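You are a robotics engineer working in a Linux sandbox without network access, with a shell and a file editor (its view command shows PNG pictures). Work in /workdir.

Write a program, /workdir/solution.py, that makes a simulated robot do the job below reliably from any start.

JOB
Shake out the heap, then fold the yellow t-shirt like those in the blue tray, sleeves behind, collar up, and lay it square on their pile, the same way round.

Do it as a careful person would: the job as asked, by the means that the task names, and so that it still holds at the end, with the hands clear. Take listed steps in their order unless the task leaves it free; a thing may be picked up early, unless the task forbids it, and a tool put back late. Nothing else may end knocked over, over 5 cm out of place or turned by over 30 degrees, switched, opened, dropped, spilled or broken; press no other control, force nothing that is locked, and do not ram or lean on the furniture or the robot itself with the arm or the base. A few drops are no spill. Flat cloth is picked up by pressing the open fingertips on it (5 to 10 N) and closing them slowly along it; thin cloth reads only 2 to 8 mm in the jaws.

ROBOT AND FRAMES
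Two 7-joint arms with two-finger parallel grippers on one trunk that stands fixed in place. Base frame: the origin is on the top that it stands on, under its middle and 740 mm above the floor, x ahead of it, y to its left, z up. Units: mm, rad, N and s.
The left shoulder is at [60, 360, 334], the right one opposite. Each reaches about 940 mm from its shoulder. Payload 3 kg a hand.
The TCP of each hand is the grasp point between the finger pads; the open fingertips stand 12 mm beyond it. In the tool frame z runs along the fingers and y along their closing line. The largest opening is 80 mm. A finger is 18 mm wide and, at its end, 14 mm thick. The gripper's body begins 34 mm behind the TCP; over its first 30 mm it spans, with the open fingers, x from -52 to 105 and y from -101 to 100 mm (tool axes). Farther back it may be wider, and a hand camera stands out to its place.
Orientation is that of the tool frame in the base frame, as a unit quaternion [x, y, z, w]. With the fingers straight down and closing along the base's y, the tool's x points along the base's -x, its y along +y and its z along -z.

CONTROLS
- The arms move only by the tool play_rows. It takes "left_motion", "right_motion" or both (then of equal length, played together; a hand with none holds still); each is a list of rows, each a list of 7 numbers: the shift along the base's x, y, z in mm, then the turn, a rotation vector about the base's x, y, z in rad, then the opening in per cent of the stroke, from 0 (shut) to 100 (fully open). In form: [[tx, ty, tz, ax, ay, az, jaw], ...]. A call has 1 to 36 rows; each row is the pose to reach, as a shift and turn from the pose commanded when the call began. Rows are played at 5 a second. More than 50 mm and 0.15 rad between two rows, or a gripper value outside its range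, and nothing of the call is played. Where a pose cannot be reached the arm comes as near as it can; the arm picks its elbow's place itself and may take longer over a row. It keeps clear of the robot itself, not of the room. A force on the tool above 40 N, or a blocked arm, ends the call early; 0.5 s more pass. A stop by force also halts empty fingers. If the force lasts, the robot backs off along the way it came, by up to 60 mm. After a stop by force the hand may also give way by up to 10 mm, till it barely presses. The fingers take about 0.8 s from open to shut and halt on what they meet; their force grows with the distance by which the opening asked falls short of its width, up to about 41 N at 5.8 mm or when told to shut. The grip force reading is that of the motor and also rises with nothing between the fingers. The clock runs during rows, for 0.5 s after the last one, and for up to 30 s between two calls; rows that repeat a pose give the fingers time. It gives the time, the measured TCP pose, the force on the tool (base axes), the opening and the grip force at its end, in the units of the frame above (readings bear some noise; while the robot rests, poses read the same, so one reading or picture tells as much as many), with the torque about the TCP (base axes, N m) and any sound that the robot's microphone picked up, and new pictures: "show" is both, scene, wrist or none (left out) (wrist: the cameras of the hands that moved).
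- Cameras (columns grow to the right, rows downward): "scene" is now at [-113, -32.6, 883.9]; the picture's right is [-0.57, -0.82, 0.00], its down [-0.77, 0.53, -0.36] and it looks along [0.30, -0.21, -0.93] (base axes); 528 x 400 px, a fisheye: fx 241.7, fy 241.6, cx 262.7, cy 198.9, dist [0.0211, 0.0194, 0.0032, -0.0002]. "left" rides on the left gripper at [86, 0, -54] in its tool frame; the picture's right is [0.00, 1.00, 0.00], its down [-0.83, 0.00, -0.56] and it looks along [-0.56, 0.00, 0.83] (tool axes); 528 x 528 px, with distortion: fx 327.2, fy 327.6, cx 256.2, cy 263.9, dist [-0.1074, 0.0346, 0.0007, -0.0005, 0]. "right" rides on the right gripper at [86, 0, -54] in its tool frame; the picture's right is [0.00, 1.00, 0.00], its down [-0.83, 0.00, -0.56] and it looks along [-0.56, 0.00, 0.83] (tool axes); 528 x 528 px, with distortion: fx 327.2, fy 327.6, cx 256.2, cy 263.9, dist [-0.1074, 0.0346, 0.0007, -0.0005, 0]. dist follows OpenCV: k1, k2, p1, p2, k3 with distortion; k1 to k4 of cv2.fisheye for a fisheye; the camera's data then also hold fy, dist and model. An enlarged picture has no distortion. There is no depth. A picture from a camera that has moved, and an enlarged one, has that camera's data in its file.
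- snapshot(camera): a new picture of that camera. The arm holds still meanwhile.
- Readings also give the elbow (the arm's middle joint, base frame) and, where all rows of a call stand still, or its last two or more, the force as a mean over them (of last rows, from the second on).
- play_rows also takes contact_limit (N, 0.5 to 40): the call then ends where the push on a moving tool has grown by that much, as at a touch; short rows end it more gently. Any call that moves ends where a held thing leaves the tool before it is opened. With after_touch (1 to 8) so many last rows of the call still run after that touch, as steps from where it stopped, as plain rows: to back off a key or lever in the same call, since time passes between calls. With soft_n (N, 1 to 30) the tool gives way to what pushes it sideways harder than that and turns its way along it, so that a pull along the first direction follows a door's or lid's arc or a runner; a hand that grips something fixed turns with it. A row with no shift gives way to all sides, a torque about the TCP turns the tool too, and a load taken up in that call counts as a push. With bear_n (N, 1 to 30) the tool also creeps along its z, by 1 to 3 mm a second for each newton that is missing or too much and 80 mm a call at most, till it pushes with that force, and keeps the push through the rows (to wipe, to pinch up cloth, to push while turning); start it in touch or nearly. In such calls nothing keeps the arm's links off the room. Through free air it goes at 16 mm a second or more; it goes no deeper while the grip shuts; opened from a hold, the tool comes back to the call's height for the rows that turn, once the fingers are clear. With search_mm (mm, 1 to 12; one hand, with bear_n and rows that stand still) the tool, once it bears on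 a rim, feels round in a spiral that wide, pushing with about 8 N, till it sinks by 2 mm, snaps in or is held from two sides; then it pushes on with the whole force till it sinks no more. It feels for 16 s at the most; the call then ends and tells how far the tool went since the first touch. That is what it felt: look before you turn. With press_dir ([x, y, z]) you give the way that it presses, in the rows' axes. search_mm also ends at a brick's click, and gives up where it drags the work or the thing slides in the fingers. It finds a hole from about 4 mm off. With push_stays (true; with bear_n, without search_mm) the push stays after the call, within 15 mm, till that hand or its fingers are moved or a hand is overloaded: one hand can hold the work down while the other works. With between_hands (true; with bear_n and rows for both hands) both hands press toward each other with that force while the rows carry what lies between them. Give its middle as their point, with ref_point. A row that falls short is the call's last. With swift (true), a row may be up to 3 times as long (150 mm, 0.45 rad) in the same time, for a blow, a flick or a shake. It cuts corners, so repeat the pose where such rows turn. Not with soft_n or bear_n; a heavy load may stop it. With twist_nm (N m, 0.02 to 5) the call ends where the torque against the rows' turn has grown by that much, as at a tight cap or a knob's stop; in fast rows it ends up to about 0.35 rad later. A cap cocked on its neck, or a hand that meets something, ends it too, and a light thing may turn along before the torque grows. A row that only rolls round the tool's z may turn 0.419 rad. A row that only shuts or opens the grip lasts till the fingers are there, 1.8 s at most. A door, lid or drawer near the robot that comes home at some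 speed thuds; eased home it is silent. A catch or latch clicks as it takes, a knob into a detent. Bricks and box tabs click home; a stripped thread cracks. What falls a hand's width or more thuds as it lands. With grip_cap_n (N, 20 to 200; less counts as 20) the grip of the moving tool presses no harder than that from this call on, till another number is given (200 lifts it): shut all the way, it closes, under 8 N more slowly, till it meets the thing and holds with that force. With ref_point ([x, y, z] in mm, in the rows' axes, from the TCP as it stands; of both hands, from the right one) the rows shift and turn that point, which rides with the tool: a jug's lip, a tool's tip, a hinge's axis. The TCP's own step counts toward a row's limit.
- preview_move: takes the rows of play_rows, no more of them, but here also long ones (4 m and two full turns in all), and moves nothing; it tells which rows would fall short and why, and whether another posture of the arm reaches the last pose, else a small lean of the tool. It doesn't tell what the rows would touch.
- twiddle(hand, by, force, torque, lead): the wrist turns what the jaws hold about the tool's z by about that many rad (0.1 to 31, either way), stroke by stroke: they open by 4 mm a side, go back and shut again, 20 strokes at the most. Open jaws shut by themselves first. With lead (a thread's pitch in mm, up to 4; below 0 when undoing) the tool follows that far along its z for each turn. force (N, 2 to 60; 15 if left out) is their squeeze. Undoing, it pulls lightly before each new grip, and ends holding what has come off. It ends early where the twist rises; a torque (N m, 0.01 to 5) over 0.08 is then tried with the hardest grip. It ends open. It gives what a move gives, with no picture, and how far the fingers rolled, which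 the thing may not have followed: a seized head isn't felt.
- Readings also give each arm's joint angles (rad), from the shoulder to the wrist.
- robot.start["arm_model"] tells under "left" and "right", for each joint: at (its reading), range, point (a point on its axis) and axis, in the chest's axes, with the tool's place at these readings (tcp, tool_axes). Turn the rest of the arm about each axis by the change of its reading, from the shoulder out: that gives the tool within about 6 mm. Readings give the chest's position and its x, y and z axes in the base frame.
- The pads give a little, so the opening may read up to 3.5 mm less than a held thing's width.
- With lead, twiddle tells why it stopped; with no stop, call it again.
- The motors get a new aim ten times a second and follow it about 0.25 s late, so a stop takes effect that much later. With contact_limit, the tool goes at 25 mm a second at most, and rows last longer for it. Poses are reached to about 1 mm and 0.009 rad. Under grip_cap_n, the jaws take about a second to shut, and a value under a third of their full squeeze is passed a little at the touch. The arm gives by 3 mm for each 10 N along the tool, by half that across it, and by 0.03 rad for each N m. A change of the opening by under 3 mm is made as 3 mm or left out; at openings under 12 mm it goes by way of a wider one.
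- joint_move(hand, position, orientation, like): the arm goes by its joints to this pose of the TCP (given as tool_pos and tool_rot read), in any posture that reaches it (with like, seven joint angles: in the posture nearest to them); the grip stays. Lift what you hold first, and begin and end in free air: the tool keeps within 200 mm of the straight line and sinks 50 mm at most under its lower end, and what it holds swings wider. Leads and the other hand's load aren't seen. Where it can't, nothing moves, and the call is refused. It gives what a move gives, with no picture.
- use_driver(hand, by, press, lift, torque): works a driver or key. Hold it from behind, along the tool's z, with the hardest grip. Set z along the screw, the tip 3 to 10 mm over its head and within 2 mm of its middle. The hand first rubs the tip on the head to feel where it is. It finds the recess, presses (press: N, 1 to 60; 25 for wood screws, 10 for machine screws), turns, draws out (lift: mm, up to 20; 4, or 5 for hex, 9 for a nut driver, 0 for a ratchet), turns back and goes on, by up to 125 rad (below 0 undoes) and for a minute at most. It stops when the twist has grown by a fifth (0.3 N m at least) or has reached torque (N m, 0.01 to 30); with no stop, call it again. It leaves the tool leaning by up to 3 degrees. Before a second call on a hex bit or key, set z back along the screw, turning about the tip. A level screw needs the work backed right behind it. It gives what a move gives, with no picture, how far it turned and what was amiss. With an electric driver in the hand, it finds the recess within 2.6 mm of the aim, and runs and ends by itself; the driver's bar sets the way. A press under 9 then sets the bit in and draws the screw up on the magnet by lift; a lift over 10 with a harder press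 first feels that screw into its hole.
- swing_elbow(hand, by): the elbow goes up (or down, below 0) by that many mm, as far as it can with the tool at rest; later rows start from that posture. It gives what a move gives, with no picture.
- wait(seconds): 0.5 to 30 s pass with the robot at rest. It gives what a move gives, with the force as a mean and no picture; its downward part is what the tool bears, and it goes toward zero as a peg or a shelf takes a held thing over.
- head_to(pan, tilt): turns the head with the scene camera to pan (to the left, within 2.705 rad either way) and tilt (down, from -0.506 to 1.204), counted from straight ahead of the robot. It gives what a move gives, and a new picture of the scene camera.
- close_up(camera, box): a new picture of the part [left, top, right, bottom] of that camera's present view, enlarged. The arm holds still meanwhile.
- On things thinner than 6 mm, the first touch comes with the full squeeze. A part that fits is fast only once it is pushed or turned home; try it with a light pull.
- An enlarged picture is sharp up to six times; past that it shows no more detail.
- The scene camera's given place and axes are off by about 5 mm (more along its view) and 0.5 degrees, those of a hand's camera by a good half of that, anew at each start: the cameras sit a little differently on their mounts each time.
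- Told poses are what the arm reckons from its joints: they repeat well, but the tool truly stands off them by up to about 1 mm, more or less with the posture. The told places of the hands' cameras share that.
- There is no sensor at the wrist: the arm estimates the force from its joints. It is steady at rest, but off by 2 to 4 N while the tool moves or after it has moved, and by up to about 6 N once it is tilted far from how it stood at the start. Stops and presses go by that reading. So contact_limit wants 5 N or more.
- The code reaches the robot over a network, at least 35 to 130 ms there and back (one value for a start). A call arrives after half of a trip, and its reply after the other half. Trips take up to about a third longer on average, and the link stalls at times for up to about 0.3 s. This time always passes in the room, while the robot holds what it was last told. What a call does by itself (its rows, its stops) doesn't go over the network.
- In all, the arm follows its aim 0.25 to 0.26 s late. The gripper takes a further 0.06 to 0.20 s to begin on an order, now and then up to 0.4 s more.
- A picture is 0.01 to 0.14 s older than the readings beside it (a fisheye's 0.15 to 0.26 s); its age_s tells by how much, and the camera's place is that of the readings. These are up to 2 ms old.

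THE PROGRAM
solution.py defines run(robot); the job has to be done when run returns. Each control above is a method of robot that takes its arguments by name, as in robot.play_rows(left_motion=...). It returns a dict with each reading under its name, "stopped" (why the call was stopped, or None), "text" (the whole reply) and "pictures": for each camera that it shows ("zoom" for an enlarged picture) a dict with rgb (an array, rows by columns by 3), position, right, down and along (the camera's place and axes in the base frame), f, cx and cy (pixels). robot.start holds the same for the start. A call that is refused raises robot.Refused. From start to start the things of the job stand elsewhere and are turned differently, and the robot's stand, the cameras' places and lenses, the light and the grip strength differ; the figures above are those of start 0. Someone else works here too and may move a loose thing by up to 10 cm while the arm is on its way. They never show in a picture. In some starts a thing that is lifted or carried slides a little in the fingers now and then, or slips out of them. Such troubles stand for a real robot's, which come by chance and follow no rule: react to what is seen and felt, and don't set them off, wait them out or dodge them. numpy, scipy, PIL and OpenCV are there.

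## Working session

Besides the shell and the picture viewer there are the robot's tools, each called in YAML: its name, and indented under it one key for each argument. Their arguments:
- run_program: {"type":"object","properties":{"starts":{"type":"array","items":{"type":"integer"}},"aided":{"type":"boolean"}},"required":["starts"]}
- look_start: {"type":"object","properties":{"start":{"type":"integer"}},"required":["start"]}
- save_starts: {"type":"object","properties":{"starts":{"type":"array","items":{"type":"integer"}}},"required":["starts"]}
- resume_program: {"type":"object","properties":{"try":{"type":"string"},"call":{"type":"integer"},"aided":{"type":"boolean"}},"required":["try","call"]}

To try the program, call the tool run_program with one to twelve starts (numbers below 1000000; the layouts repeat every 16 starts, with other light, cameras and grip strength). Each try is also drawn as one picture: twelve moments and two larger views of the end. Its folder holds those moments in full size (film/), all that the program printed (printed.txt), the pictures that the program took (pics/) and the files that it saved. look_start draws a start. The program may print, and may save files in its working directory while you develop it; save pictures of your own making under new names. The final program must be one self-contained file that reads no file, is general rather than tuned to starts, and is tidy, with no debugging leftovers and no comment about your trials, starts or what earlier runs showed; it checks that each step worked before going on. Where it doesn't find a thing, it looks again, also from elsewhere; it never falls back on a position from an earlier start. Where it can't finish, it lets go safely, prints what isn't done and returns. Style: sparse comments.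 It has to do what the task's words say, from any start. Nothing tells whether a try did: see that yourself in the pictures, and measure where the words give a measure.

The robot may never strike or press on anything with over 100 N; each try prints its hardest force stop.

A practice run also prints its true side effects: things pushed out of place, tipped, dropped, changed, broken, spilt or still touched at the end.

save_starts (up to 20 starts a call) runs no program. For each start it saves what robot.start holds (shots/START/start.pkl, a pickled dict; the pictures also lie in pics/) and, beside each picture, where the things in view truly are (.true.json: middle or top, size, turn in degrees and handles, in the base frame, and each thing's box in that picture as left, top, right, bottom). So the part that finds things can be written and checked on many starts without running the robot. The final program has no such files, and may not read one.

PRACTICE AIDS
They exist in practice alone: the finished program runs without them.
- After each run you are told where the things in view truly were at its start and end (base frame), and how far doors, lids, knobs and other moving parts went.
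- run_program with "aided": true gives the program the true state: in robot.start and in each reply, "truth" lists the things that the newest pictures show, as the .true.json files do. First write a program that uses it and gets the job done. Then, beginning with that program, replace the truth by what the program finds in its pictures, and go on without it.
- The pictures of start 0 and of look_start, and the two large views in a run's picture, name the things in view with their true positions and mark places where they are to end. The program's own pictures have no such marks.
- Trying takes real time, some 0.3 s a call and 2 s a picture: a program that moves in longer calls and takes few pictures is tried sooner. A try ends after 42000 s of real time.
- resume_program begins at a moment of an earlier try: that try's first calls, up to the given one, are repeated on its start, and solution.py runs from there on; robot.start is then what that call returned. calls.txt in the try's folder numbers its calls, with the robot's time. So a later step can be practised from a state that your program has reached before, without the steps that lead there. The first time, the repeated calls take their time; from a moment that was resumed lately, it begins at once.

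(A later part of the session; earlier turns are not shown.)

```bash
cd /workdir; sed -n 540,1062p src/c_job.py
```

```text
                self.hang_up(holder)
            first, spot = self.sight_tip(catcher, hang)
            arms.move({catcher: [at((spot[0], hang[1] + 165 * side, spot[2] + 15), (-90 * side, -90, 0))]})
            second, spot = self.sight_tip(catcher, vec(spot[0], hang[1]))
            tip = crossing([first, second])
            tip[:2] = hang[:2] + np.clip(tip[:2] - hang[:2], -90, 90)
            note("tip", tip.round()); peek(self, "hang")  #DEV
            turn = (-90 * side, -102, 0)
            arms.move({catcher: [at(tip + [0, 80 * side, 0], turn), at(tip - [0, 4 * side, 0], rows=3), at(jaw=0)]}, EASY)
            self.check_grip(holder)
            if arms.holds(catcher):
                return np.linalg.norm(arms.place(holder) - arms.place(catcher))
        raise Setback("the lowest tip was not caught")

    def hand_over(self, holder, length):
        catcher = OTHER[holder]
        side, place = SIDE[catcher], self.hang_place(catcher) + [20, 30 * SIDE[catcher], -220]
        self.arms.move({catcher: [at(place, (-70 * side, -55, 0))],
                        holder: [at(place - [0, 0.8 * length * side, 50], (70 * side, -40, 0))]}, 90.0)
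        self.check_grip(catcher)
        self.arms.move({holder: [at(jaw=80)]})
        self.hang_up(catcher)
        return catcher

    def shake_out(self, holder):
        """From corner to corner the shirt hangs open; laid down so, it shows a side or its hem."""
        self.stage, self.shirt_at, self.lays = "loose", None, []
        x, y, _, yaw = self.arms.aim[holder][:4]
        rise = vec(x, y, 250), vec(x, SIDE[holder] * max(SIDE[holder] * y, -120), 500)
        self.hang_up(holder, [at(place, leaning(holder, place, yaw)) for place in rise])
        length = self.catch_tip(holder)
        for _ in range(4):
            holder = self.hand_over(holder, length)
            length = self.catch_tip(holder)
            note("length", round(length))  #DEV
            if length > 412:
                break
        half = length / 2 + 6
        self.hold_out(stretched(half))
        s = SIDE[OTHER[holder]]
        outline = [(half, 0, 1), (-half, 0, 1), (0, -285, 2), (-138 * s, -305, 1), (205 * s, -126, 2), (-70 * s, -340, 0.3)]
        places = rank_places(self.table, outline, half, 340, None, next_grip_cost(self.table, ((-half * s, -10), (-110 * s, -280))))
        self.shirt_at = self.lay(places, half, 300).world(0, -150)

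    def hold_out(self, paths):
        self.arms.move(paths, BRISK)
        self.check_grip(*HANDS)

    def shake(self, along):
        places = {h: self.arms.aim[h][:3] for h in HANDS}
        strokes = ((45, 45), (-40, -15), (45, 45), (-40, -15), (0, 0), (0, 0))
        self.arms.move({h: [at(places[h] + vec(ahead * along, up)) for ahead, up in strokes] for h in HANDS}, 140.0)
        self.check_grip(*HANDS)
        peek(self, "held")  #DEV

    def lay(self, places, half, depth):
        """Shake the hanging shirt and draw it onto the table so that it trails flat behind the hands."""
        choices = []
        for _, frame, side in places:
            ends = {h: frame.world(half * side * SIDE[h], 0) for h in HANDS}
            yaws, paths = back_to_back(ends), {h: [] for h in HANDS}
            for hand, (behind, z) in product(HANDS, ((depth + 20, depth + 90), (depth + 40, depth + 35), (depth - 40, depth - 35), (0, 24))):
                place = vec(ends[hand] - behind * frame.along, z)
                paths[hand].append(at(place, leaning(hand, place, yaws[hand], z < 100, 2 * half)))
            choices.append((paths, frame))
        paths, frame = self.arms.pick(choices, 2 * DETOUR) or choices[0]
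        self.arms.move({h: paths[h][:1] for h in HANDS}, BRISK)
        self.shake(frame.along)
        self.arms.move({h: paths[h][1:] for h in HANDS}, EASY)
        self.check_grip(*HANDS)
        self.release(44)
        self.free_fingers()
        return frame

    def edge_grips(self, blob, part, points):
        """Ways to pinch two points of one edge and hold them out, as (paths, part, pinch, lift); the second keeps low longer."""
        outward = -left_of(unit(points[1] - points[0]))
        if part != "shoulders":
            points = [blob.edge_from(blob.spot_near(corner, 16), outward) for corner in points]
        edges = share_out(*points)
        yaws = back_to_back(edges)
        outward = direction(yaws["left"] + 90) * np.sign(direction(yaws["left"] + 90) @ outward)
        pinch = Pinch(self.table, edges, outward, yaws, thickness=4 if blob.area > OPEN_AREA else 8)

        def lift(grips, share):
            half = np.linalg.norm(grips["left"] - grips["right"]) / 2
            start = Frame((grips["left"] + grips["right"]) / 2 - 60 * outward, yaws["left"] + 90)
            frames = [start] + [start.towards(Frame(HOLD[:2], 0), share)] * (share > 0)
            places = {h: [vec(frame.world(-half * SIDE[h], 0), 230) for frame in frames] for h in HANDS}
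            low = {h: [at(p, leaning(h, p, f.angle - 90 * SIDE[h])) for p, f in zip(places[h], frames)] for h in HANDS}
            return joined(low, stretched(half + 3))

        return [(pinch.then(lift(pinch.grips, share)), part, pinch, partial(lift, share=share)) for share in (0, 0.6)]

    def spread(self, half, held_at):
        """Lay the shirt face down where it can be folded; held_at is the place of the grips along the shirt."""
        chest = HOLD[2] - TIP - abs(MOTIF_AT - held_at)
        picture = self.arms.enlarged(self.scene, vec(HOLD[:2], chest), 200)
        view = View.upright(picture, HOLD, (0, 1), 80, chest - 80, chest + 80)
        facing = np.sum(view.red | view.navy) * view.res**2 > 300
        note("face", int(np.sum(view.red | view.navy) * 4)); _save("face", picture["rgb"][:, :, ::-1])  #DEV
        places, depth = folding_places(self.table, half, held_at, -1 if facing else 1, self.docks())
        self.shirt_at = self.lay(places, half, depth).world(0, SHIRT_LENGTH / 2 - depth)

    def lay_by(self, part, pinch, lift):
        """Held by its shoulders or hem the shirt trails flat; held by a side, it comes to show one of them."""
        self.shirt_at = None
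        self.hold_out(lift(self.pinch(pinch)))
        half = self.arms.aim["left"][1]
        if part != "side":
            return self.spread(half, -70 if part == "shoulders" else 28 - SHIRT_LENGTH)
        outline = [(s * (half + u), v, weight) for s in (1, -1) for u, v, weight in ((20, 20, 2), (60, -150, 1), (30, -310, 2), (0, -420, 0.3))]
        ends = next_grip_cost(self.table, *(((s * half, -10), (s * half, -290)) for s in (1, -1)))
        self.shirt_at = self.lay(rank_places(self.table, outline, half, 440, None, ends), half, 410).world(0, -200)

    def open_up(self, blob):
        """Take the step that brings a loose shirt nearer to lying flat; once it does, begin to fold it."""
        edges = straight_edges(blob) if blob.area > 42000 else []
        fit = ShirtFit.whole(blob, edges) if blob.area > OPEN_AREA else None
        yoke = ShirtFit.yoke(blob)
        note("shirt area", int(blob.area), blob.shows_motif, fit and "match %.2f short %.0f sleeves %.0f" % (fit.match, fit.shortfalls.max(), fit.sleeves), "yoke %.2f/%.2f" % (yoke.match, yoke.yoke_match), ["%.1f/%d" % (c, np.linalg.norm(a - b)) for c, a, b in edges[:2]]); draw("state", blob, fit)  #DEV
        last = self.lays[-1] if self.lays else None
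        if fit and last in ("hem", "shoulders") and not blob.shows_motif and self.misses < 2:
            ease = min(self.relays, 4)
            flat = fit.shortfalls.max() < 13 + 2 * ease and fit.sleeves > 180 - 4 * ease
            clear = self.table.from_tray(fit.frame.world(*np.hsplit(SHIRT[SHIRT_WEIGHTS > 0], 2))).min() > 3
            slack = NEARLY * min(self.relays, 3) / 3
            if flat and clear and self.arms.pick(self.side_folds(fit, -1), slack) and self.fold_side(fit, 1, slack):
                return
            self.relays += 1
        grips = [(2 + cost, "hem", a, b) if cost < (4.5 if fit else 2.0) else (4 + cost, "side", a, b) for cost, a, b in edges]
        if yoke.match > 0.6 and yoke.yoke_match > 0.7:
            grips.append((0, "shoulders", yoke.edge_near(145, -45), yoke.edge_near(-145, -45)))
        grips = [(cost + self.awkwardness(a, b) + (part == last) * (4 if part == "side" else 12), part, a, b) for cost, part, a, b in grips]
        grips = sorted((g for g in grips if g[0] < 22), key=lambda g: g[0])[max(self.misses - 1, 0):]
        note("grips", ["%s %.1f" % (g[1], g[0]) for g in grips[:4]])  #DEV
        stuck = blob.area < 1.05 * OPEN_AREA and (last == "hem" or len(self.lays) > 2)
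        if stuck or len(self.lays) > 7:
            grips = [g for g in grips if g[1] == "shoulders" != last and len(self.lays) < 9]
        choice = self.get_set([choice for _, part, *ends in grips[:4] for choice in self.edge_grips(blob, part, ends)])
        if not choice:
            self.shirt_at = None
            return self.shake_out(self.take_up(blob, self.misses + len(self.lays)))
        _, part, pinch, lift = choice
        draw("edge", blob, None, pinch.grips.values())  #DEV
        self.lay_by(part, pinch, lift)
        self.lays.append(part)
        note("laid", part)  #DEV

    def awkwardness(self, a, b):
        points = np.array([a, b])
        crowding = np.maximum(70 - self.table.from_tray(points), 0) / 20 + np.maximum(-self.table.room(points), 0) / 10
        return two_hand_cost([(a, b, 0)]) / 2500 + crowding.sum()

    # Folding

    def folds(self, points, outward, creases, heights, slides, **grip):
        """Ways to fold two edge points over creases that lie that far along outward, ending at those heights.

        The cloth may first be drawn outward by one of the slides, which come with their costs.
        """
        points, apart = np.array(points), left_of(outward) @ (points[0] - points[1])
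        mirrored = points - 2 * (points @ outward - creases)[:, None] * outward

        def arcs(grips, share, yaws, slide):
            paths = {hand: [] for hand in HANDS}
            for hand, k in zip(HANDS, share):
                arm = max(grips[hand] @ outward - creases[k], 15)
                hinge = grips[hand] - (grips[hand] @ outward - creases[k] - slide) * outward
                top = max(0.65 * arm, 26) + TIP + 4
                arc = [(0.75 * arm, 0.7 * top + 5), (0, top), (-0.75 * arm, max(0.7 * top + 5, heights[k] + 3)), (-arm, heights[k])]
                for along, z in [(arm + 8, 45)] * (slide > 0) + arc:
                    place = vec(hinge + along * outward, z)
                    paths[hand].append(at(place, leaning(hand, place, yaws[hand], along > 0 or z < 50, abs(apart)), rows=2))
            return paths

        def effort(choice):
            share, slide = choice
            return slides[slide] + sum(pair_cost(*p[share]) for p in (points, mirrored + slide * outward))

        choices = []
        for share, slide in sorted(product(([0, 1], [1, 0]), slides), key=effort)[:6]:
            yaws = back_to_back({"left": (share[1] - share[0]) * apart * left_of(outward), "right": np.zeros(2)})
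            pinch = Pinch(self.table, dict(zip(HANDS, points[share])), outward, yaws, **grip)
            arc = partial(arcs, share=share, yaws=yaws, slide=slide)
            paths = pinch.then(arc(pinch.grips))
            away = leaving({hand: path[-1][:3] for hand, path in paths.items()}, -25 * outward)
            choices.append((joined(paths, away), pinch, arc, slide))
        note("effort", int(min(map(effort, product(([0, 1], [1, 0]), slides)))), "slide", choices[0][3])  #DEV
        return choices

    def turn_over(self, fold, outward, stage):
        _, pinch, arc, _ = fold
        grips = self.pinch(pinch)
        self.stage = stage
        self.arms.move(arc(grips), EASY)
        self.check_grip(*HANDS)
        self.release(40, -25 * outward)

    def side_folds(self, fit, side):
        frame, blob = fit.frame, fit.blob
        outward = side * frame.across
        points = [blob.edge_from(blob.spot_near(frame.world(side * u, v), 17), outward) for u, v in ((420, -85), (260, -520))]
        draw("side", blob, fit, points) if side < 0 else 0  #DEV
        crease = frame.origin @ outward + self.pile_size[0] / 2
        return self.folds(points, outward, [crease - 4, crease], [23 if side > 0 else 28, 22], {0: 0})

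    def fold_side(self, fit, side, slack):
        """Fold one side with its sleeve over the back, if the hands reach."""
        fold = self.get_set(self.side_folds(fit, side), slack)
        if fold:
            self.frame, self.shirt_at = fit.frame, fit.frame.world(0, -SHIRT_LENGTH / 2)
            self.turn_over(fold, side * fit.frame.across, "half" if side > 0 else "strip")
        return bool(fold)

    def fold_second_side(self, blob):
        fit = ShirtFit(blob, [self.frame])
        u = fit.outline[:, 0]
        v = fit.outline[:, 1]  #DEV
        folded = u[(blob.normals @ fit.frame.across > 0.7) & (u > 0)] - self.pile_size[0] / 2
        intact = fit.shortfalls[SHIRT[:, 0] < 60].max()
        note("half", folded.min().round(), np.median(folded).round(), folded.max().round(), "intact", intact.round(), "v", v.min().round(), v.max().round(), fit.frame.origin.round() - self.frame.origin.round(), round(wrap(fit.frame.angle - self.frame.angle)))  #DEV
        if not len(folded) or np.median(folded) < -24 or folded.max() > 22 or intact > 28:
            draw("badhalf", blob, fit)  #DEV
            return False
        return self.fold_side(fit, -1, NEARLY)

    def neat(self, blob, size, wanted, slack):
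        """Whether folded cloth is square and has the wanted size; each new beginning makes the test milder."""
        ease = min(self.refolds, 3)
        return np.all(np.abs(size - wanted) < np.add(slack, 2 * ease)) and blob.area > (0.82 - 0.01 * ease) * size.prod()

    def fold_across(self, strip):
        """Fold the collar end over onto the hem end."""
        width, length = self.pile_size
        frame, size = strip.box(self.frame.angle)
        points = [strip.edge_from(frame.world(s * (width / 2 - 24), 0), frame.along) for s in (-1, 1)]
        note("strip", size.round(), round(strip.area / size.prod(), 2)); profile(strip, self.frame); draw("strip", strip, marks=points)  #DEV
        if not self.neat(strip, size, (width + 1, SHIRT_LENGTH + 8), (20, 26)):
            return False
        crease = frame.world(0, size[1] / 2 - length - 27) @ frame.along
        shirt, docks = Frame(frame.world(0, size[1] / 2), frame.angle)[None], self.docks()
        slides = {s: (cross_fold_cost(self.table, shirt, s) + docks.stacking_cost(parcel_from(shirt, s)))[0] for s in SLIDES}
        fold = self.get_set(self.folds(points, frame.along, [crease] * 2, [32] * 2, slides, width=42, over=1, thickness=7), NEARLY)
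        if not fold:
            return self.draw_strip(strip, frame)
        self.shifts = 0
        self.turn_over(fold, frame.along, "parcel")
        self.shirt_at = parcel_from(shirt[0], fold[-1]).origin
        return True

    def draw_strip(self, strip, frame):
< truncated lines 253-259 >
...leaning(h, end, back_to_back(edges)[h], True, pinch.apart))] for h, end in ends.items()}
            if min(self.table.room(end[:2]) for end in ends.values()) > 25:
                choices.append((pinch.then(pull), pull))
        choice = self.get_set(choices, NEARLY)
        if choice:
            self.pinch(pinch)
            self.arms.move(choice[1], 30.0)
            self.release(40, -25 * frame.along)
        return bool(choice)

    # Stacking

    def stack(self, blob):
        """Lay the folded shirt on the pile, or first make one of the moves that bring both within reach of both hands."""
        if not blob.shows_motif:
            return False
        parcel, size = blob.box(blob.motif_heading())
        self.porthole = parcel.local(blob.porthole())
        note("parcel", size.round(), round(blob.area / size.prod(), 2), self.porthole.round(), "at", parcel.origin.round(), round(wrap(parcel.angle)), len(blob.motif) * 4); draw("parcel", blob)  #DEV
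        if not self.neat(blob, size, self.pile_size + [3, 2], (21, 25)) or np.any(np.abs(self.porthole - [0, -20]) > 21):
            return False
        self.hull_area = blob.hull() and blob.hull().area  #DEV
        docks = self.docks()
        costs = docks.costs_for(parcel[None])[:, 0]
        moves = [(costs[~docks.moved].min() - SLIDING * self.shifts**2, "lay", self.tray)]
        moves += [(costs[k], "slide", docks.frames[k]) for k in unlike_best(docks.frames, costs + 1e9 * ~docks.moved, 3)]
        moves += [(cost, "park", park) for cost, park in parking_places(self.table, docks, parcel)]
        moves = sorted(((cost + 3000 * sum(alike(place, f, 45) for f in self.failed), move, place) for cost, move, place in moves),
                       key=lambda move: move[0])
        note("plans", [(int(c), m, *f.origin.astype(int).tolist(), int(wrap(f.angle))) for c, m, f in moves[:4]])  #DEV
        for _, move, place in (m for m in moves if m[0] < moves[0][0] + 12000):
            on_pile = self.tray.carried(Frame(self.pile.world(-self.porthole[0] / 2, -5), self.pile.angle), place)
            goal, level = (place, 0) if move == "park" else (on_pile, self.pile_top + 5)
            carries = self.carries(blob, parcel, size, goal, level)
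            choice = move == "slide" and self.arms.pick(carries) or self.get_set(carries, 15.0 * self.misses)
            if not choice:
                continue
            note("move", move, place.origin.round(), round(wrap(place.angle)))  #DEV
            self.shifts += 1
            self.failed.append(place)
            if move == "slide":
                self.slide_tray(place)
            else:
                self.carry(choice, parcel, goal, level)
                self.shirt_at = goal.origin
            self.failed.pop()
            return True
        raise Setback("the folded shirt cannot be brought to the pile")

    def docks(self):
        return Docks(self.table, self.tray, self.tray_size)

    def carries(self, blob, parcel, size, goal, level):
        """Ways to lift the folded shirt by the corners of its fold and to lay it down, collar end first, at that height."""
        depth = size[1] - BITE + 3
        passes = min(self.table.from_tray(parcel.towards(goal, share).world(0, 50 * share)) for share in np.linspace(0, 1, 9))
        high = depth + 30 + (self.pile_top + 20) * bool(level or passes < 130)
        u, v = parcel.local(blob.outline).T
        fold = u[v < 40 - size[1] / 2]
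        middle, half = (fold.min() + fold.max()) / 2, max(np.ptp(fold) / 2 - CORNER, 70) - 4 * self.misses

        def way(grips, yaws, turn):
            end = Frame(goal.origin, parcel.angle + turn)
            marks = [(parcel, 0.08 * depth, 0.4 * depth), (parcel, 0.25 * depth, depth + 20)]
            for share in np.linspace(0, 1, 2 + int(abs(turn) / 20)):
                behind = 0.25 * depth + share * (0.75 * depth + 15)
                marks.append((Frame(parcel.towards(end, share).origin, parcel.angle + share * turn), behind, high))
            marks += [(end, depth - 15, level + depth + 5), (end, 0.45 * depth, level + 0.62 * depth + TIP), (end, 0, level + 40)]
            paths = {hand: [] for hand in HANDS}
            for hand, (frame, behind, z) in product(HANDS, marks):
                place = vec(frame.world(*parcel.local(grips[hand]) + [0, behind]), z)
                paths[hand].append(at(place, leaning(hand, place, yaws[hand] + frame.angle - parcel.angle, z < level + 100, 2 * half)))
            return paths

        choices = []
        for side in sorted((1, -1), key=lambda s: corner_cost(parcel, s, TAKING) + corner_cost(goal, s, LAYING)):
            corners = {h: blob.spot_near(parcel.world(middle + side * SIDE[h] * half, 45 - size[1] / 2), 10) for h in HANDS}
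            edges = {h: blob.edge_from(corner, -parcel.along) for h, corner in corners.items()}
            before, after = (wrap(f.angle + 90 + 90 * side) for f in (parcel, goal))
            yaws = {h: before - 90 * SIDE[h] for h in HANDS}
            pinch = Pinch(self.table, edges, -parcel.along, yaws, BITE, 3, 18, 12)
            if max(abs(before), abs(after)) < 115:
                carry = partial(way, yaws=yaws, turn=after - before)
                choices.append((pinch.then(carry(pinch.grips)), pinch, carry))
        return choices

    def carry(self, choice, parcel, goal, level):
        arms, (_, pinch, way) = self.arms, choice
        paths = way(self.pinch(pinch))
        if min(map(arms.gap, HANDS)) < 4.5 - 0.5 * self.misses:
            self.release(BITE + 10, -BITE / 2 * parcel.along)
            raise Setback("the hands did not get all layers of the folded shirt")
        for part, step, slack in ((slice(2), 35.0, DETOUR), (slice(2, -3), EASY, DETOUR), (slice(-3, None), 30.0, 15)):
            arms.move({h: paths[h][part] for h in HANDS}, step, slack)
            self.check_grip(*HANDS)
            peek(self, "carry", point=(arms.place("left") + arms.place("right")) * [.5, .5, 0.3], half=200) if step > 35 or step < 35 else 0  #DEV
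        if level:
            self.stage, self.stackings = "stacked", self.stackings + 1
        ends = {h: paths[h][-1][:3] - vec((BITE / 2 - 2) * goal.along, 0) for h in HANDS}
        arms.move({h: [at(end, jaw=BITE + 10, rows=5), at(), at(end + 35 * UP, rows=2)] for h, end in ends.items()}, EASY)
        if level:
            self.pat({h: end + vec(4 * goal.along, 0) for h, end in ends.items()})
        arms.move({h: [at(end + 40 * UP, rows=2), at(end + off_the_feet(ends) + 90 * UP)] for h, end in ends.items()}, EASY)

    def pat(self, spots):
        """Press out the kinks that the fingers left in the fold."""
        with suppress(Setback):
            self.arms.move({h: [at(spot + 35 * UP, jaw=10, rows=3), at(spot, rows=3)] for h, spot in spots.items()}, EASY)
            self.arms.move({h: [at(spot - 14 * UP, rows=3), at(rows=3)] for h, spot in spots.items()}, SLOW, contact_limit=9)
        note("pat", [(self.arms.place(h)[2], self.arms.state[h + "_ft_force"][2]) for h in HANDS])  #DEV

    def slide_tray(self, goal):
        """Take the tray by its rim and slide it to another place, or as far towards it as one grip allows."""
        arms, choices = self.arms, []
        grips = sorted(rim_grips(self.tray, self.tray_size, goal), key=lambda option: option[0])
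        for count, (_, hand, way) in [*product((9, 7), grips[:3]), *product((5, 3), grips[:5])]:
            path = [at(vec(f.origin, drop_to_tips((0, 30, 0), 0) + 5), (f.angle, 30, 0)) for f in way[:count]]
            down = [at(path[0][:3] + 130 * UP, path[0][3:6], 20), at(path[0][:3] + 20 * UP)]
            choices.append(({hand: down + path, OTHER[hand]: [self.waiting(OTHER[hand])]}, hand))
        choice = self.get_set(choices)
        if choice is None:
            raise Setback("the tray's rim is out of reach")
        paths, hand = choice
        note("slide tray", hand, paths[hand][2][:4].round(), paths[hand][-1][:4].round(), _S["pile"])  #DEV
        arms.move({hand: paths[hand][1:2]}, BRISK)
        arms.move({hand: paths[hand][2:3]}, SLOW, contact_limit=12)
        arms.move({hand: [at(jaw=0), at()]}, EASY)
        note("rim", arms.gap(hand))  #DEV
        if not arms.holds(hand):
            raise Setback("the tray's rim was missed")
        grip, self.slid = Frame(arms.aim[hand][:2], arms.aim[hand][3]), True
        try:
            arms.move({hand: paths[hand][3:]}, 25.0)
        finally:
            self.place_tray(grip.carried(self.tray, Frame(arms.aim[hand][:2], arms.aim[hand][3])))
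        note("rim", arms.gap(hand)); peek(self, "tray", point=vec(goal.origin, 20), half=250)  #DEV
        arms.move({hand: [at(jaw=16), at(), at(paths[hand][-1][:3] + 40 * UP, rows=2), at(paths[hand][-1][:3] + 130 * UP)]}, EASY)

    def bring_tray(self, goal):
        """Slide the tray to a place, and see that it stands there."""
        for attempt in range(6):
            self.follow_tray()
            note("tray off", goal.local(self.tray.origin).round(), round(wrap(self.tray.angle - goal.angle), 1), _S["pile"])  #DEV
            if alike(self.tray, goal, 14 + 4 * min(attempt + 2 * self.misses, 5)):
                return
            self.slide_tray(goal)
        raise Setback("the tray could not be slid to its place")

    def make_room(self):
        """Have the tray stand where it leaves room for the open shirt; tells whether it had to be moved."""
        goal = self.aside[-1] if self.aside else self.home
        if alike(self.tray, goal, 40):
            return False
        for stage in self.aside[:-1] if alike(self.tray, self.home, 40) else ():
            self.slide_tray(stage)
        self.bring_tray(goal)
        if self.aside:
            self.table.open_annex(self.top_view())
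            note("annex", self.table.annex); keep("scene", self.scene)  #DEV
        return True

    def lies_square(self):
        """Whether the pile has grown by a shirt that lies within its edges, the same way round."""
        blob = self.follow_tray()
        height = self.motif_height(blob) if blob.shows_motif else self.pile_top
        note("final height", height, truth_final()); draw("final", blob, marks=[self.pile.world(u * 94, v * 114) for u in (1, -1) for v in (1, -1)])  #DEV
        if height is None and self.misses < 2:
            raise Setback("the pile could not be measured")
        if height is not None and not 8 < height - self.pile_top < 60:
            return False
        outline = self.pile.local(blob.view.lifted(blob.outline, self.pile_top + 25))
        beyond = np.array([-outline.min(0), outline.max(0)]) - self.pile_size / 2
        off = self.pile.local(blob.view.lifted(blob.porthole(), self.pile_top + 35)) - self.porthole * [0.5, 1] - [0, 6]
        skew = wrap(blob.motif_heading() - self.pile.angle)
        note("FINAL beyond", beyond.round().tolist(), "off", off.round(), "skew", round(skew), "hull", blob.hull() and blob.hull().area, self.hull_area)  #DEV
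        edges = np.all(np.abs(beyond) < 18 + 2 * self.stackings) and np.all(np.abs(beyond.sum(0) - 3) < 25)
        return edges and np.all(np.abs(off) < 22) and abs(skew) < 11

    def check_stack(self):
        if not alike(self.tray, self.home, 14):
            self.bring_tray(self.home)
        square = self.lies_square()
        self.shirt_at = self.spot_shirt(self.overview())
        peek(self, "final", point=vec(self.pile.origin, 40), half=170); note("square", square); square or final_hook(self)  #DEV
        if self.shirt_at is not None:
            self.stage, self.lays = "loose", ["fold"]
        else:
            self.stage = "done" if square else "askew"

    def take_off(self):
        """Take a shirt that lies askew off the pile, to begin again."""
        self.make_room()
        self.shake_out(self.press_up(vec(self.pile.origin, self.pile_top + 70), 62))

    # The whole job

    def let_go(self):
        """Put down whatever is held, on the free top, and lift the hands clear."""
        arms = self.arms
        holding = [h for h in HANDS if arms.holds(h) and arms.place(h)[2] > 150]
        try:
            if holding:
                holder, other = holding[0], OTHER[holding[0]]
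                arms.move({other: [at(jaw=80)]})
                arms.move({other: [self.waiting(other)]})
                spot = self.table.roomiest(holder)
                arms.move({holder: [at(vec(spot, 560), (-60 * SIDE[holder], -20, 0)), at(vec(spot, 110), (-60 * SIDE[holder], 0, 0))]}, BRISK)
        except Setback as why:
            print("Could not put the shirt down:", why)
        for step in (lambda h: at(arms.place(h) + 4 * UP, jaw=50), lambda h: at(vec(arms.place(h)[:2], max(arms.place(h)[2], 120)))):
            for hand in HANDS:
                with suppress(Setback):
                    arms.move({hand: [step(hand)]}, EASY)
        with suppress(Setback):
            self.stand_by()
        self.shirt_at = None

    def advance(self):
        """Look at the shirt and take the next step; one that is not as the last step should have left it is opened up again."""
        if self.table is None:
            self.survey()
        if self.stage == "stacked":
            return self.check_stack()
        if self.stage == "askew":
            return self.take_off()
        if self.stage != "parcel":
            self.make_room()
        elif (pile := self.follow_tray()).shows_motif:
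            self.note_pile(pile)
        blob = self.see_shirt(*{"parcel": (450, 12), "strip": (620, 6)}.get(self.stage, ()))
        step = {"half": self.fold_second_side, "strip": self.fold_across, "parcel": self.stack}.get(self.stage)
        if step and not (self.misses < 3 and step(blob)):
            note("REJECTED", self.stage); rejected_hook(self)  #DEV
            self.stage, self.lays, self.refolds, step = "loose", ["fold"], self.refolds + 1, None
        if not step and not self.make_room():
            self.open_up(blob)

    def time_left(self):
        return TIME_LIMIT - self.arms.state["clock"]

    def give_up(self):
        problem = "does not lie square" if self.stage in ("askew", "stacked") else "is not folded"
        print(f"Not done: the shirt {problem} on the pile.")
        try:
            if self.home and not alike(self.tray, self.home, 14):
                self.bring_tray(self.home)
        except Setback as why:
            print("Not done: the tray is not back in its place;", why)
        self.let_go()


def run(robot):
    job = Job(robot)
    while job.stage != "done" and job.misses < 8 and job.time_left() > (400 if job.stage == "askew" else 0):
        try:
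            job.advance()
            job.misses = 0
        except (Setback, ValueError) as why:
            print("Trying again:", why)
            isinstance(why, ValueError) and note(traceback.format_exc())  #DEV
            note("SETBACK", why); setback_hook(job)  #DEV
            job.misses += 1
            job.let_go()
    if job.stage != "done":
        job.give_up()
```

```bash
cd /workdir; cat src/a_see.py
```

```text
"""Shake out the yellow t-shirt, fold it and lay it on the pile in the blue tray."""
import re
from contextlib import suppress
from functools import partial
from itertools import permutations, product

import cv2
import numpy as np
from scipy.ndimage import binary_fill_holes, gaussian_filter1d, maximum_filter1d
from scipy.spatial import cKDTree
from scipy.spatial.transform import Rotation

HANDS = ("left", "right")
OTHER = {"left": "right", "right": "left"}
SIDE = {"left": 1.0, "right": -1.0}
SHOULDER = {"left": np.array([60.0, 360.0]), "right": np.array([60.0, -360.0])}
POST = np.array([30.0, 0.0])
UP = np.array([0.0, 0.0, 1.0])

# Half of the flat shirt's outline: across from the middle, and along from the collar's top.
HALF_SHIRT = np.array([(0, -6), (40, -5), (52, 0), (62, -10), (136, -41), (197, -69), (250, -105),
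                       (202, -188), (161, -180), (161, -426), (0, -426)], float)
SHIRT_LENGTH = 426.0
RIM = 12.0
SEAM = 90.0  # the top is trusted only up to this far short of the tray's middle


class Setback(Exception):
    """A step did not work; the job is taken up again from what is seen."""


def vec(*parts):
    return np.hstack(parts).astype(float)


def unit(v):
    return v / (np.linalg.norm(v, axis=-1, keepdims=True) + 1e-9)


def heading(v):
    return np.degrees(np.arctan2(v[..., 1], v[..., 0]))


def direction(degrees):
    a = np.radians(degrees)
    return np.stack([np.cos(a), np.sin(a)], -1)


def left_of(v):
    return np.stack([-v[..., 1], v[..., 0]], -1)


def wrap(degrees):
    return (degrees + 180) % 360 - 180


def resample(polygon, step):
    """Evenly spaced points of a closed outline, anticlockwise, with their outward normals."""
    if np.sum(left_of(polygon) * np.roll(polygon, -1, 0)) < 0:
        polygon = polygon[::-1]
    closed = np.vstack([polygon, polygon[:1]])
    run = np.r_[0, np.cumsum(np.linalg.norm(np.diff(closed, axis=0), axis=1))]
    at = np.linspace(0, run[-1], max(8, int(run[-1] / step)), endpoint=False)
    points = np.stack([np.interp(at, run, closed[:, k]) for k in (0, 1)], 1)
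    smooth = gaussian_filter1d(points, 5 / step, axis=0, mode="wrap")
    return points, -left_of(unit(np.roll(smooth, -1, 0) - np.roll(smooth, 1, 0)))


class Frame:
    """A place on the table with a collar direction; arrays give many frames at once."""

    def __init__(self, origin, angle):
        self.origin, self.angle = np.asarray(origin, float), angle
        self.along = direction(angle)
        self.across = -left_of(self.along)

    def __getitem__(self, index):
        return Frame(self.origin[index], np.asarray(self.angle)[index])

    def world(self, u, v):
        return self.origin + u * self.across + v * self.along

    def local(self, points):
        offset = points - self.origin
        return np.stack([np.sum(offset * self.across, -1), np.sum(offset * self.along, -1)], -1)

    def gap(self, points, size):
        """How far points lie outside a rectangle of that size round the origin; inside, below zero."""
        beyond = np.abs(self.local(points)) - np.divide(size, 2)
        return np.linalg.norm(np.maximum(beyond, 0), axis=-1) + np.minimum(beyond.max(-1), 0)

    def towards(self, other, share):
        return Frame(self.origin + share * (other.origin - self.origin), self.angle + share * wrap(other.angle - self.angle))

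    def carried(self, frame, to):
        """Where a frame ends that rides along as this one moves to another."""
        return Frame(to.world(*self.local(frame.origin)), frame.angle + to.angle - self.angle)


def project(picture, points):
    """Pixels of base-frame points; those that the camera cannot see come out negative."""
    axes = np.array([picture["right"], picture["down"], picture["along"]], float)
    x, y, z = np.moveaxis((points - np.asarray(picture["position"], float)) @ axes.T, -1, 0)
    k = picture.get("dist")
    if picture.get("model") == "fisheye":
        r = np.hypot(x, y) + 1e-9
        t = np.arctan2(r, z)
        scale = t * (1 + t**2 * (k[0] + t**2 * (k[1] + t**2 * (k[2] + t**2 * k[3])))) / r
        u, v, seen = x * scale, y * scale, t < 1.15
    else:
        u, v = x / np.maximum(z, 1.0), y / np.maximum(z, 1.0)
        r2 = np.minimum(u * u + v * v, 3.0)
        seen = (z > 1) & (r2 < 2.2)
        if k is not None and len(k):
            radial = 1 + r2 * (k[0] + r2 * (k[1] + r2 * k[4]))
            u, v = (u * radial + 2 * k[2] * u * v + k[3] * (r2 + 2 * u * u),
                    v * radial + k[2] * (r2 + 2 * v * v) + 2 * k[3] * u * v)
    pixels = np.stack([u * picture["f"] + picture["cx"], v * picture.get("fy", picture["f"]) + picture["cy"]], -1)
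    pixels[~seen] = -1e4
    return pixels


class View:
    """A picture redrawn to scale on a plane, with the colours that matter picked out."""

    def __init__(self, picture, origin, axes, low, high, res):
        self.picture, self.origin, self.axes = picture, np.asarray(origin, float), np.asarray(axes, float)
        self.low, self.res = np.asarray(low, float), res
        grid = np.stack(np.meshgrid(*(np.arange(a, b, res) for a, b in zip(low, high))), -1)
        pixels = project(picture, self.origin + grid @ self.axes).astype(np.float32)
        rows, columns = picture["rgb"].shape[:2]
        self.seen = np.all((pixels >= 0) & (pixels <= [columns - 1, picture.get("last_row", rows - 1)]), -1)
        smooth = cv2.GaussianBlur(np.asarray(picture["rgb"], np.float32), (0, 0), 0.8)
        self.rgb = cv2.remap(smooth, pixels[..., 0], pixels[..., 1], cv2.INTER_LINEAR) + 4
        r, g, b = np.moveaxis(self.rgb, -1, 0)
        self.yellow = self.seen & (b < 0.585 * g) & (r > 0.93 * g) & (r < 1.6 * g) & (g > 22)
        self.blue = self.seen & (b > 1.35 * r) & (g > 1.3 * r)
        self.red = self.seen & (r > 1.9 * g) & (r > 45)
        self.navy = self.seen & (b > 1.17 * g) & (g < 1.3 * r) & (b > r)

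    @classmethod
    def level(cls, picture, centre, half, z=3.0, res=2.0):
        return cls(picture, z * UP, np.eye(3)[:2], np.subtract(centre, half), np.add(centre, half), res)

    @classmethod
    def upright(cls, picture, foot, sideways, half, bottom, top, res=2.0):
        return cls(picture, vec(foot[:2], 0), [vec(sideways, 0), UP], (-half, bottom), (half, top), res)

    def points(self, mask):
        return self.low + self.res * np.argwhere(mask)[:, ::-1]

    def grid(self):
        return self.points(np.ones_like(self.seen)).reshape(*self.seen.shape, 2)

    def lifted(self, points, z):
        """Where points of a level view lie if they are truly at that height."""
        eye = np.asarray(self.picture["position"], float)
        return eye[:2] + (points - eye[:2]) * (eye[2] - z) / (eye[2] - self.origin[2])

    def blobs(self, mask, least, bridge=6.0):
        """Connected parts of a mask with at least that area, holes filled, largest first."""
        size = 2 * int(round(bridge / self.res / 2)) + 1
        mask = cv2.morphologyEx(mask.astype(np.uint8), cv2.MORPH_OPEN, np.ones((2, 2), np.uint8))
        mask = cv2.morphologyEx(mask, cv2.MORPH_CLOSE, cv2.getStructuringElement(cv2.MORPH_ELLIPSE, (size, size)))
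        _, labels, stats, _ = cv2.connectedComponentsWithStats(mask)
        areas = stats[1:, cv2.CC_STAT_AREA] * self.res**2
        return [Blob(self, binary_fill_holes(labels == k + 1)) for k in np.argsort(-areas) if areas[k] >= least]

    def cloths(self, least=5000, within=True):
        near = cv2.dilate(self.yellow.astype(np.uint8), np.ones((int(50 / self.res),) * 2, np.uint8)) > 0
        return self.blobs((self.yellow | (self.red | self.navy) & near) & within, least)


class Blob:
    def __init__(self, view, mask):
        self.view, self.mask = view, mask
        self.points = view.points(mask)
        self.centre = self.points.mean(0)
        self.area = len(self.points) * view.res**2
        contour = max(cv2.findContours(mask.astype(np.uint8), cv2.RETR_EXTERNAL, cv2.CHAIN_APPROX_NONE)[0], key=len)
        self.outline, self.normals = resample(view.low + view.res * contour[:, 0].astype(float), 3.0)
        rim = cv2.dilate(mask.astype(np.uint8), np.ones((5, 5), np.uint8)) > 0
        self.whole = view.seen[rim].all() and not (rim[[0, -1]].any() or rim[:, [0, -1]].any())
        self.motif = view.points(mask & (view.red | view.navy))
        self.shows_motif = len(self.motif) * view.res**2 > 150

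    def holds(self, points):
        column, row = np.moveaxis(np.round((points - self.view.low) / self.view.res).astype(int), -1, 0)
        rows, columns = self.mask.shape
        return self.mask[row.clip(0, rows - 1), column.clip(0, columns - 1)]

    def hull(self):
        """The dark body of the motif, told from the cloth round it under any light."""
        _, g, b = np.moveaxis(self.view.rgb, -1, 0)
        parts = self.view.blobs((self.depth() > 6) & (b > 0.97 * g) & (g < 0.8 * np.median(g[self.mask])) & ~self.view.red, 300)
        return parts[0] if parts else None

    def porthole(self):
        """The middle of the pale spot in the motif, or of all the motif where there is none."""
        _, g, b = np.moveaxis(self.view.rgb, -1, 0)
        hull, size = self.hull(), int(16 / self.view.res)
        near = hull is not None and cv2.dilate(hull.mask.astype(np.uint8), np.ones((size, size), np.uint8)) > 0
        pale = self.view.blobs(near & (self.depth() > 15) & (b > 0.72 * g) & (g > np.median(g[self.mask])), 40)
        return pale[0].centre if pale else self.motif.mean(0)

    def motif_heading(self):
        """Which way the motif points: along its length, to the end with the pale spot."""
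        hull = self.hull()
        points = hull.points if hull else self.motif
        axis = np.linalg.eigh(np.cov(points.T))[1][:, 1]
        return heading(axis * np.sign(axis @ (self.porthole() - self.motif.mean(0)) + 1e-9))

    def depth(self):
        return cv2.distanceTransform(self.mask.astype(np.uint8), cv2.DIST_L2, 5) * self.view.res

    def spot_near(self, point, inset):
        """The spot nearest to a point that lies that far inside."""
        depth = self.depth()
        spots = self.view.points(depth >= min(inset, depth.max()))
        return spots[np.argmin(np.linalg.norm(spots - point, axis=1))]

    def edge_from(self, spot, outward):
        line = spot + np.arange(0.0, 300)[:, None] * outward
        return line[np.argmin(self.holds(line))]

    def box(self, collar=None):
        return rectangle(self.outline, collar)


def rectangle(points, collar=None):
    """Frame and size (across, along) of the tightest rectangle, headed most nearly that way."""
    centre, size, angle = cv2.minAreaRect(points.astype(np.float32))
    if collar is None:
        collar = angle if size[0] > size[1] else angle + 90
    turns = int(round(wrap(collar - angle) / 90))
    return Frame(centre, angle + 90 * turns), np.array(size if turns % 2 else size[::-1])


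def straight_edges(blob):
    """Pairs of corners with a fairly straight border between them, as (unlikeness to the hem, corner, corner)."""
    outline, n = blob.outline, len(blob.outline)
    bend = wrap(heading(np.roll(outline, -10, 0) - outline) - heading(outline - np.roll(outline, 10, 0)))
    corners = np.flatnonzero((bend > 42) & (bend == maximum_filter1d(bend, 15, mode="wrap")))
    edges = []
    for a, b in permutations(corners, 2):
        chord = outline[b] - outline[a]
        length, inward = np.linalg.norm(chord), left_of(unit(chord))
        off = (outline[a] - outline[np.arange(a, b + n * (b < a)) % n]) @ inward
        if 200 < length < 390 and off.max() < 45 and off.min() > -75:
            sides = [unit(outline[(k + 40 * way) % n] - outline[(k + 5 * way) % n]) @ inward for k, way in ((a, -1), (b, 1))]
            skew = np.degrees(np.arccos(np.clip(sides, -1, 1)))
            cost = ((length - 308) / 30)**2 + (off.max() / 14)**2 + (off.min() / 30)**2
            cost += np.sum(np.minimum((skew / 22)**2, 2) + np.maximum(70 - bend[[a, b]], 0) / 12)
            edges.append((cost, outline[a], outline[b]))
    return sorted(edges, key=lambda edge: edge[0])


SHIRT, SHIRT_NORMALS = resample(np.vstack([HALF_SHIRT, HALF_SHIRT[-2:0:-1] * [-1, 1]]), 9.0)
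# How much it matters for the folding that the cloth reaches each point of the outline.
SHIRT_WEIGHTS = np.select([np.abs(SHIRT[:, 0]) < 100, np.abs(SHIRT[:, 0]) > 166, SHIRT[:, 1] > -200, SHIRT[:, 1] < -385],
                          [np.where(SHIRT[:, 1] > -200, 1.0, 0.7), 0.0, 0.45, 0.4], 0.8)
YOKE = (np.abs(SHIRT[:, 0]) < 165) & (SHIRT[:, 1] > -80)


class ShirtFit:
    """The flat shirt's outline, slid from the best of some guessed frames onto the borders of a blob."""

    def __init__(self, blob, guesses, weights=0.25 + SHIRT_WEIGHTS, sigmas=(24, 18, 14, 12, 10, 9, 8, 8)):
        self.blob = blob
        outline, tree = blob.outline, cKDTree(blob.outline)
        origin, angle = np.array([g.origin for g in guesses]), np.array([g.angle for g in guesses])
        for sigma in sigmas:
            frames = Frame(origin[:, None], angle[:, None])
            points = frames.world(SHIRT[:, :1], SHIRT[:, 1:])
            facing = frames.world(SHIRT_NORMALS[:, :1], SHIRT_NORMALS[:, 1:]) - frames.origin
            distance, nearest = tree.query(points)
            normal = blob.normals[nearest]
            close = np.exp(-0.5 * (distance / sigma)**2) * (np.sum(facing * normal, -1) > 0.6)
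            lever = np.sum(left_of(points - frames.origin) * normal, -1) / 200
            rows = np.concatenate([normal, lever[..., None]], -1)
            miss = np.sum((outline[nearest] - points) * normal, -1)
            system = np.einsum("sp,spi,spj->sij", close * weights, rows, rows) + 0.3 * np.eye(3)
            step = np.linalg.solve(system, np.einsum("sp,spi->si", close * weights * miss, rows)[..., None])[..., 0]
            origin, angle = origin + step[:, :2], angle + np.degrees(step[:, 2] / 200)
        best = np.argmax(close @ weights)
        self.frame = Frame(origin[best], angle[best])
        self.outline = self.frame.local(outline)
        self.match, self.yoke_match = close[best] @ weights / weights.sum(), close[best, YOKE].mean()
        self.shortfalls = distance[best] * ~blob.holds(points[best]) * SHIRT_WEIGHTS
        self.sleeves = min(np.max(side * self.outline[:, 0]) for side in (1, -1))

    @classmethod
    def whole(cls, blob, edges):
        box, _ = blob.box()
        middles = [Frame(box.origin, box.angle + turn) for turn in range(0, 360, 90)]
        hems = [Frame((a + b) / 2, heading(b - a) + 90) for _, a, b in edges[:3]]
        return cls(blob, [Frame(f.world(0, SHIRT_LENGTH * (0.5 if f in middles else 1)), f.angle) for f in middles + hems])

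    @classmethod
    def yoke(cls, blob):
        """The fit of collar and shoulders alone, tried all round the blob."""
        angles = heading(np.roll(blob.outline, -35, 0) - np.roll(blob.outline, 35, 0)) - 90
        guesses = [Frame(point + 6 * direction(angle), angle) for point, angle in zip(blob.outline[::5], angles[::5])]
        return cls(blob, guesses, np.where(YOKE, 1.0, 0.3) * (SHIRT[:, 1] > -230), (16, 12, 10, 8, 7, 6, 5, 5))

    def edge_near(self, u, v):
        return self.blob.outline[np.argmin(np.linalg.norm(self.outline - [u, v], axis=1))]


def table_edge(view, region, angle, offsets):
    """The nearest long, sharp, straight border of the wood in a region, as (outward, offset); it faces about that way."""
    grid = view.grid()
    logs = np.log(cv2.GaussianBlur(view.rgb, (0, 0), 0.8))
    tone = np.dstack([logs[..., 0] - logs[..., 1], logs[..., 2] - logs[..., 1], 0.35 * logs[..., 1]])
    things = cv2.dilate((view.yellow | view.blue | ~view.seen).astype(np.uint8), np.ones((9, 9), np.uint8)) > 0
    sample = ~things & (np.abs(grid[..., 0] - 290) < 140) & (np.abs(grid[..., 1]) < 170)
    wood = region & ~things & (np.linalg.norm(tone[..., :2] - np.median(tone[sample][:, :2], 0), axis=-1) < 0.1)
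    layers, run = np.dstack([tone, wood]).astype(np.float32), np.arange(-800.0, 800, 8)
    for contrast in (0.05, 0.035, 0.025):
        outwards, score = direction(angle + np.arange(-7, 7.1, 1)), []
        for outward in outwards:
            where = (offsets[:, None, None] * outward + run[:, None] * left_of(outward) - view.low) / view.res
            band = cv2.remap(layers, *np.moveaxis(where.astype(np.float32), -1, 0), cv2.INTER_LINEAR)
            wooden = band[:-6, :, 3] > 0.9
            sharp = np.sum(wooden & (np.linalg.norm((band[2:-4] - band[6:])[..., :3], axis=-1) > contrast), 1)
            score.append(sharp * (sharp > 0.55 * (wooden.sum(1) + 8)))
        found = np.flatnonzero(np.max(score, 0) >= 22)
        if len(found):
            near = np.array(score)[:, found[0]:found[0] + 10]
            turn, offset = np.unravel_index(np.argmax(near), near.shape)
            return outwards[turn], offsets[found[0] + offset + 4]
    return None


class Table:
    """The free part of the top: inside its edges, clear of the tray and of the robot's own feet.

    The tray stands at the top's end, partly on an annex; that is used only once the tray has made way.
    """

    def __init__(self, view, tray, tray_size):
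        self.tray, self.tray_size, self.annex = tray, tray_size, None
        towards = tray.across * np.sign(tray.across @ (tray.origin - POST))
        grid = view.grid()
        before_tray = (grid[..., 0] > 140) & ((grid - tray.origin) @ towards < -SEAM)
        self.far_edge = table_edge(view, before_tray, wrap(2 * tray.angle) / 2, np.arange(330.0, 850, 4))
        if self.far_edge:
            towards = left_of(self.far_edge[0]) * np.sign(left_of(self.far_edge[0]) @ towards)
        self.seam = Frame(tray.origin - SEAM * towards, heading(towards))

    def open_annex(self, view=None):
        """Count in the place where the tray stood and, given a view of it, what is seen of the top beyond."""
        self.annex = self.tray_size[1] / 2 + 110, SEAM + self.tray_size[0] / 2
        if view:
            start = self.seam.origin @ self.seam.along + self.annex[1] - 36
            alongside = np.abs(self.seam.local(view.grid())[..., 0]) < 190
            end = table_edge(view, alongside, self.seam.angle, start + np.arange(0.0, 140, 4))
            if end:
                self.annex = self.annex[0], end[1] - self.seam.origin @ end[0]

    def inside(self, points):
        across, beyond = np.moveaxis(self.seam.local(points), -1, 0)
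        inside = np.maximum(-beyond, np.minimum(self.annex[0] - np.abs(across), self.annex[1] - beyond)) if self.annex else -beyond
        return np.minimum(inside, self.far_edge[1] - points @ self.far_edge[0]) if self.far_edge else inside

    @staticmethod
    def from_robot(points):
        gaps = [np.linalg.norm(points - foot, axis=-1) - 105 for foot in SHOULDER.values()]
        return np.min(gaps + [np.linalg.norm(points - POST, axis=-1) - 65, points[..., 0] - 40], 0)

    def room(self, points):
        """How far points lie inside the free part."""
        return np.min([self.inside(points), self.from_robot(points), self.from_tray(points)], 0)

    def roomiest(self, hand):
        spots = np.mgrid[280:560:20, -240:241:20].reshape(2, -1).T.astype(float)
        near = np.abs(np.linalg.norm(spots - SHOULDER[hand], axis=1) - 500)
        return spots[np.argmax(np.minimum(self.room(spots), 220) - 0.3 * near - 0.2 * np.abs(spots[:, 1]))]

    def from_tray(self, points):
        return self.tray.gap(points, self.tray_size)

    def crowding(self, points):
        """Grows as a hand at these points comes near to the pile."""
        return 0.6 * np.maximum(95 - self.from_tray(points), 0)**2


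def find_piles(view):
    """Yellow cloth with a blue rim round it, the best rimmed first."""
    near_blue = cv2.dilate(view.blue.astype(np.uint8), np.ones((int(44 / view.res),) * 2, np.uint8))
    rim = Blob(view, near_blue > 0) if near_blue.any() else None
    piles = []
    parts = view.blobs(view.blue, 600, bridge=44)
    for part in parts[:3]:
        points = np.vstack([other.points for other in parts if np.linalg.norm(other.centre - part.centre) < 320])
        centre, size, angle = cv2.minAreaRect(points.astype(np.float32))
        inside = np.all(np.abs(Frame(centre, angle + 90).local(view.grid())) < np.array(size) / 2 + 30, -1)
        piles += [(rim.holds(cloth.outline).mean(), cloth) for cloth in view.cloths(12000, inside)[:1]]
    return [cloth for rimmed, cloth in sorted(piles, key=lambda p: -p[0] * p[1].area) if rimmed > 0.25]


def find_tray(pile, collar):
    """Frame and size of the tray under a pile."""
    view = View.level(pile.view.picture, pile.centre, (240, 240), RIM, 1.0)
    parts = view.blobs(view.blue, 300)
    if not parts:
        raise Setback("the tray's rim was not made out")
    return rectangle(np.vstack([part.outline for part in parts]), collar)


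def collar_frame(blob):
    """Frame and size of a folded shirt that lies face up: its motif is at the end away from the collar."""
    frame, size = blob.box()
    if blob.shows_motif and frame.local(blob.motif)[:, 1].mean() > 0:
        frame = Frame(frame.origin, frame.angle + 180)
    return frame, size
```

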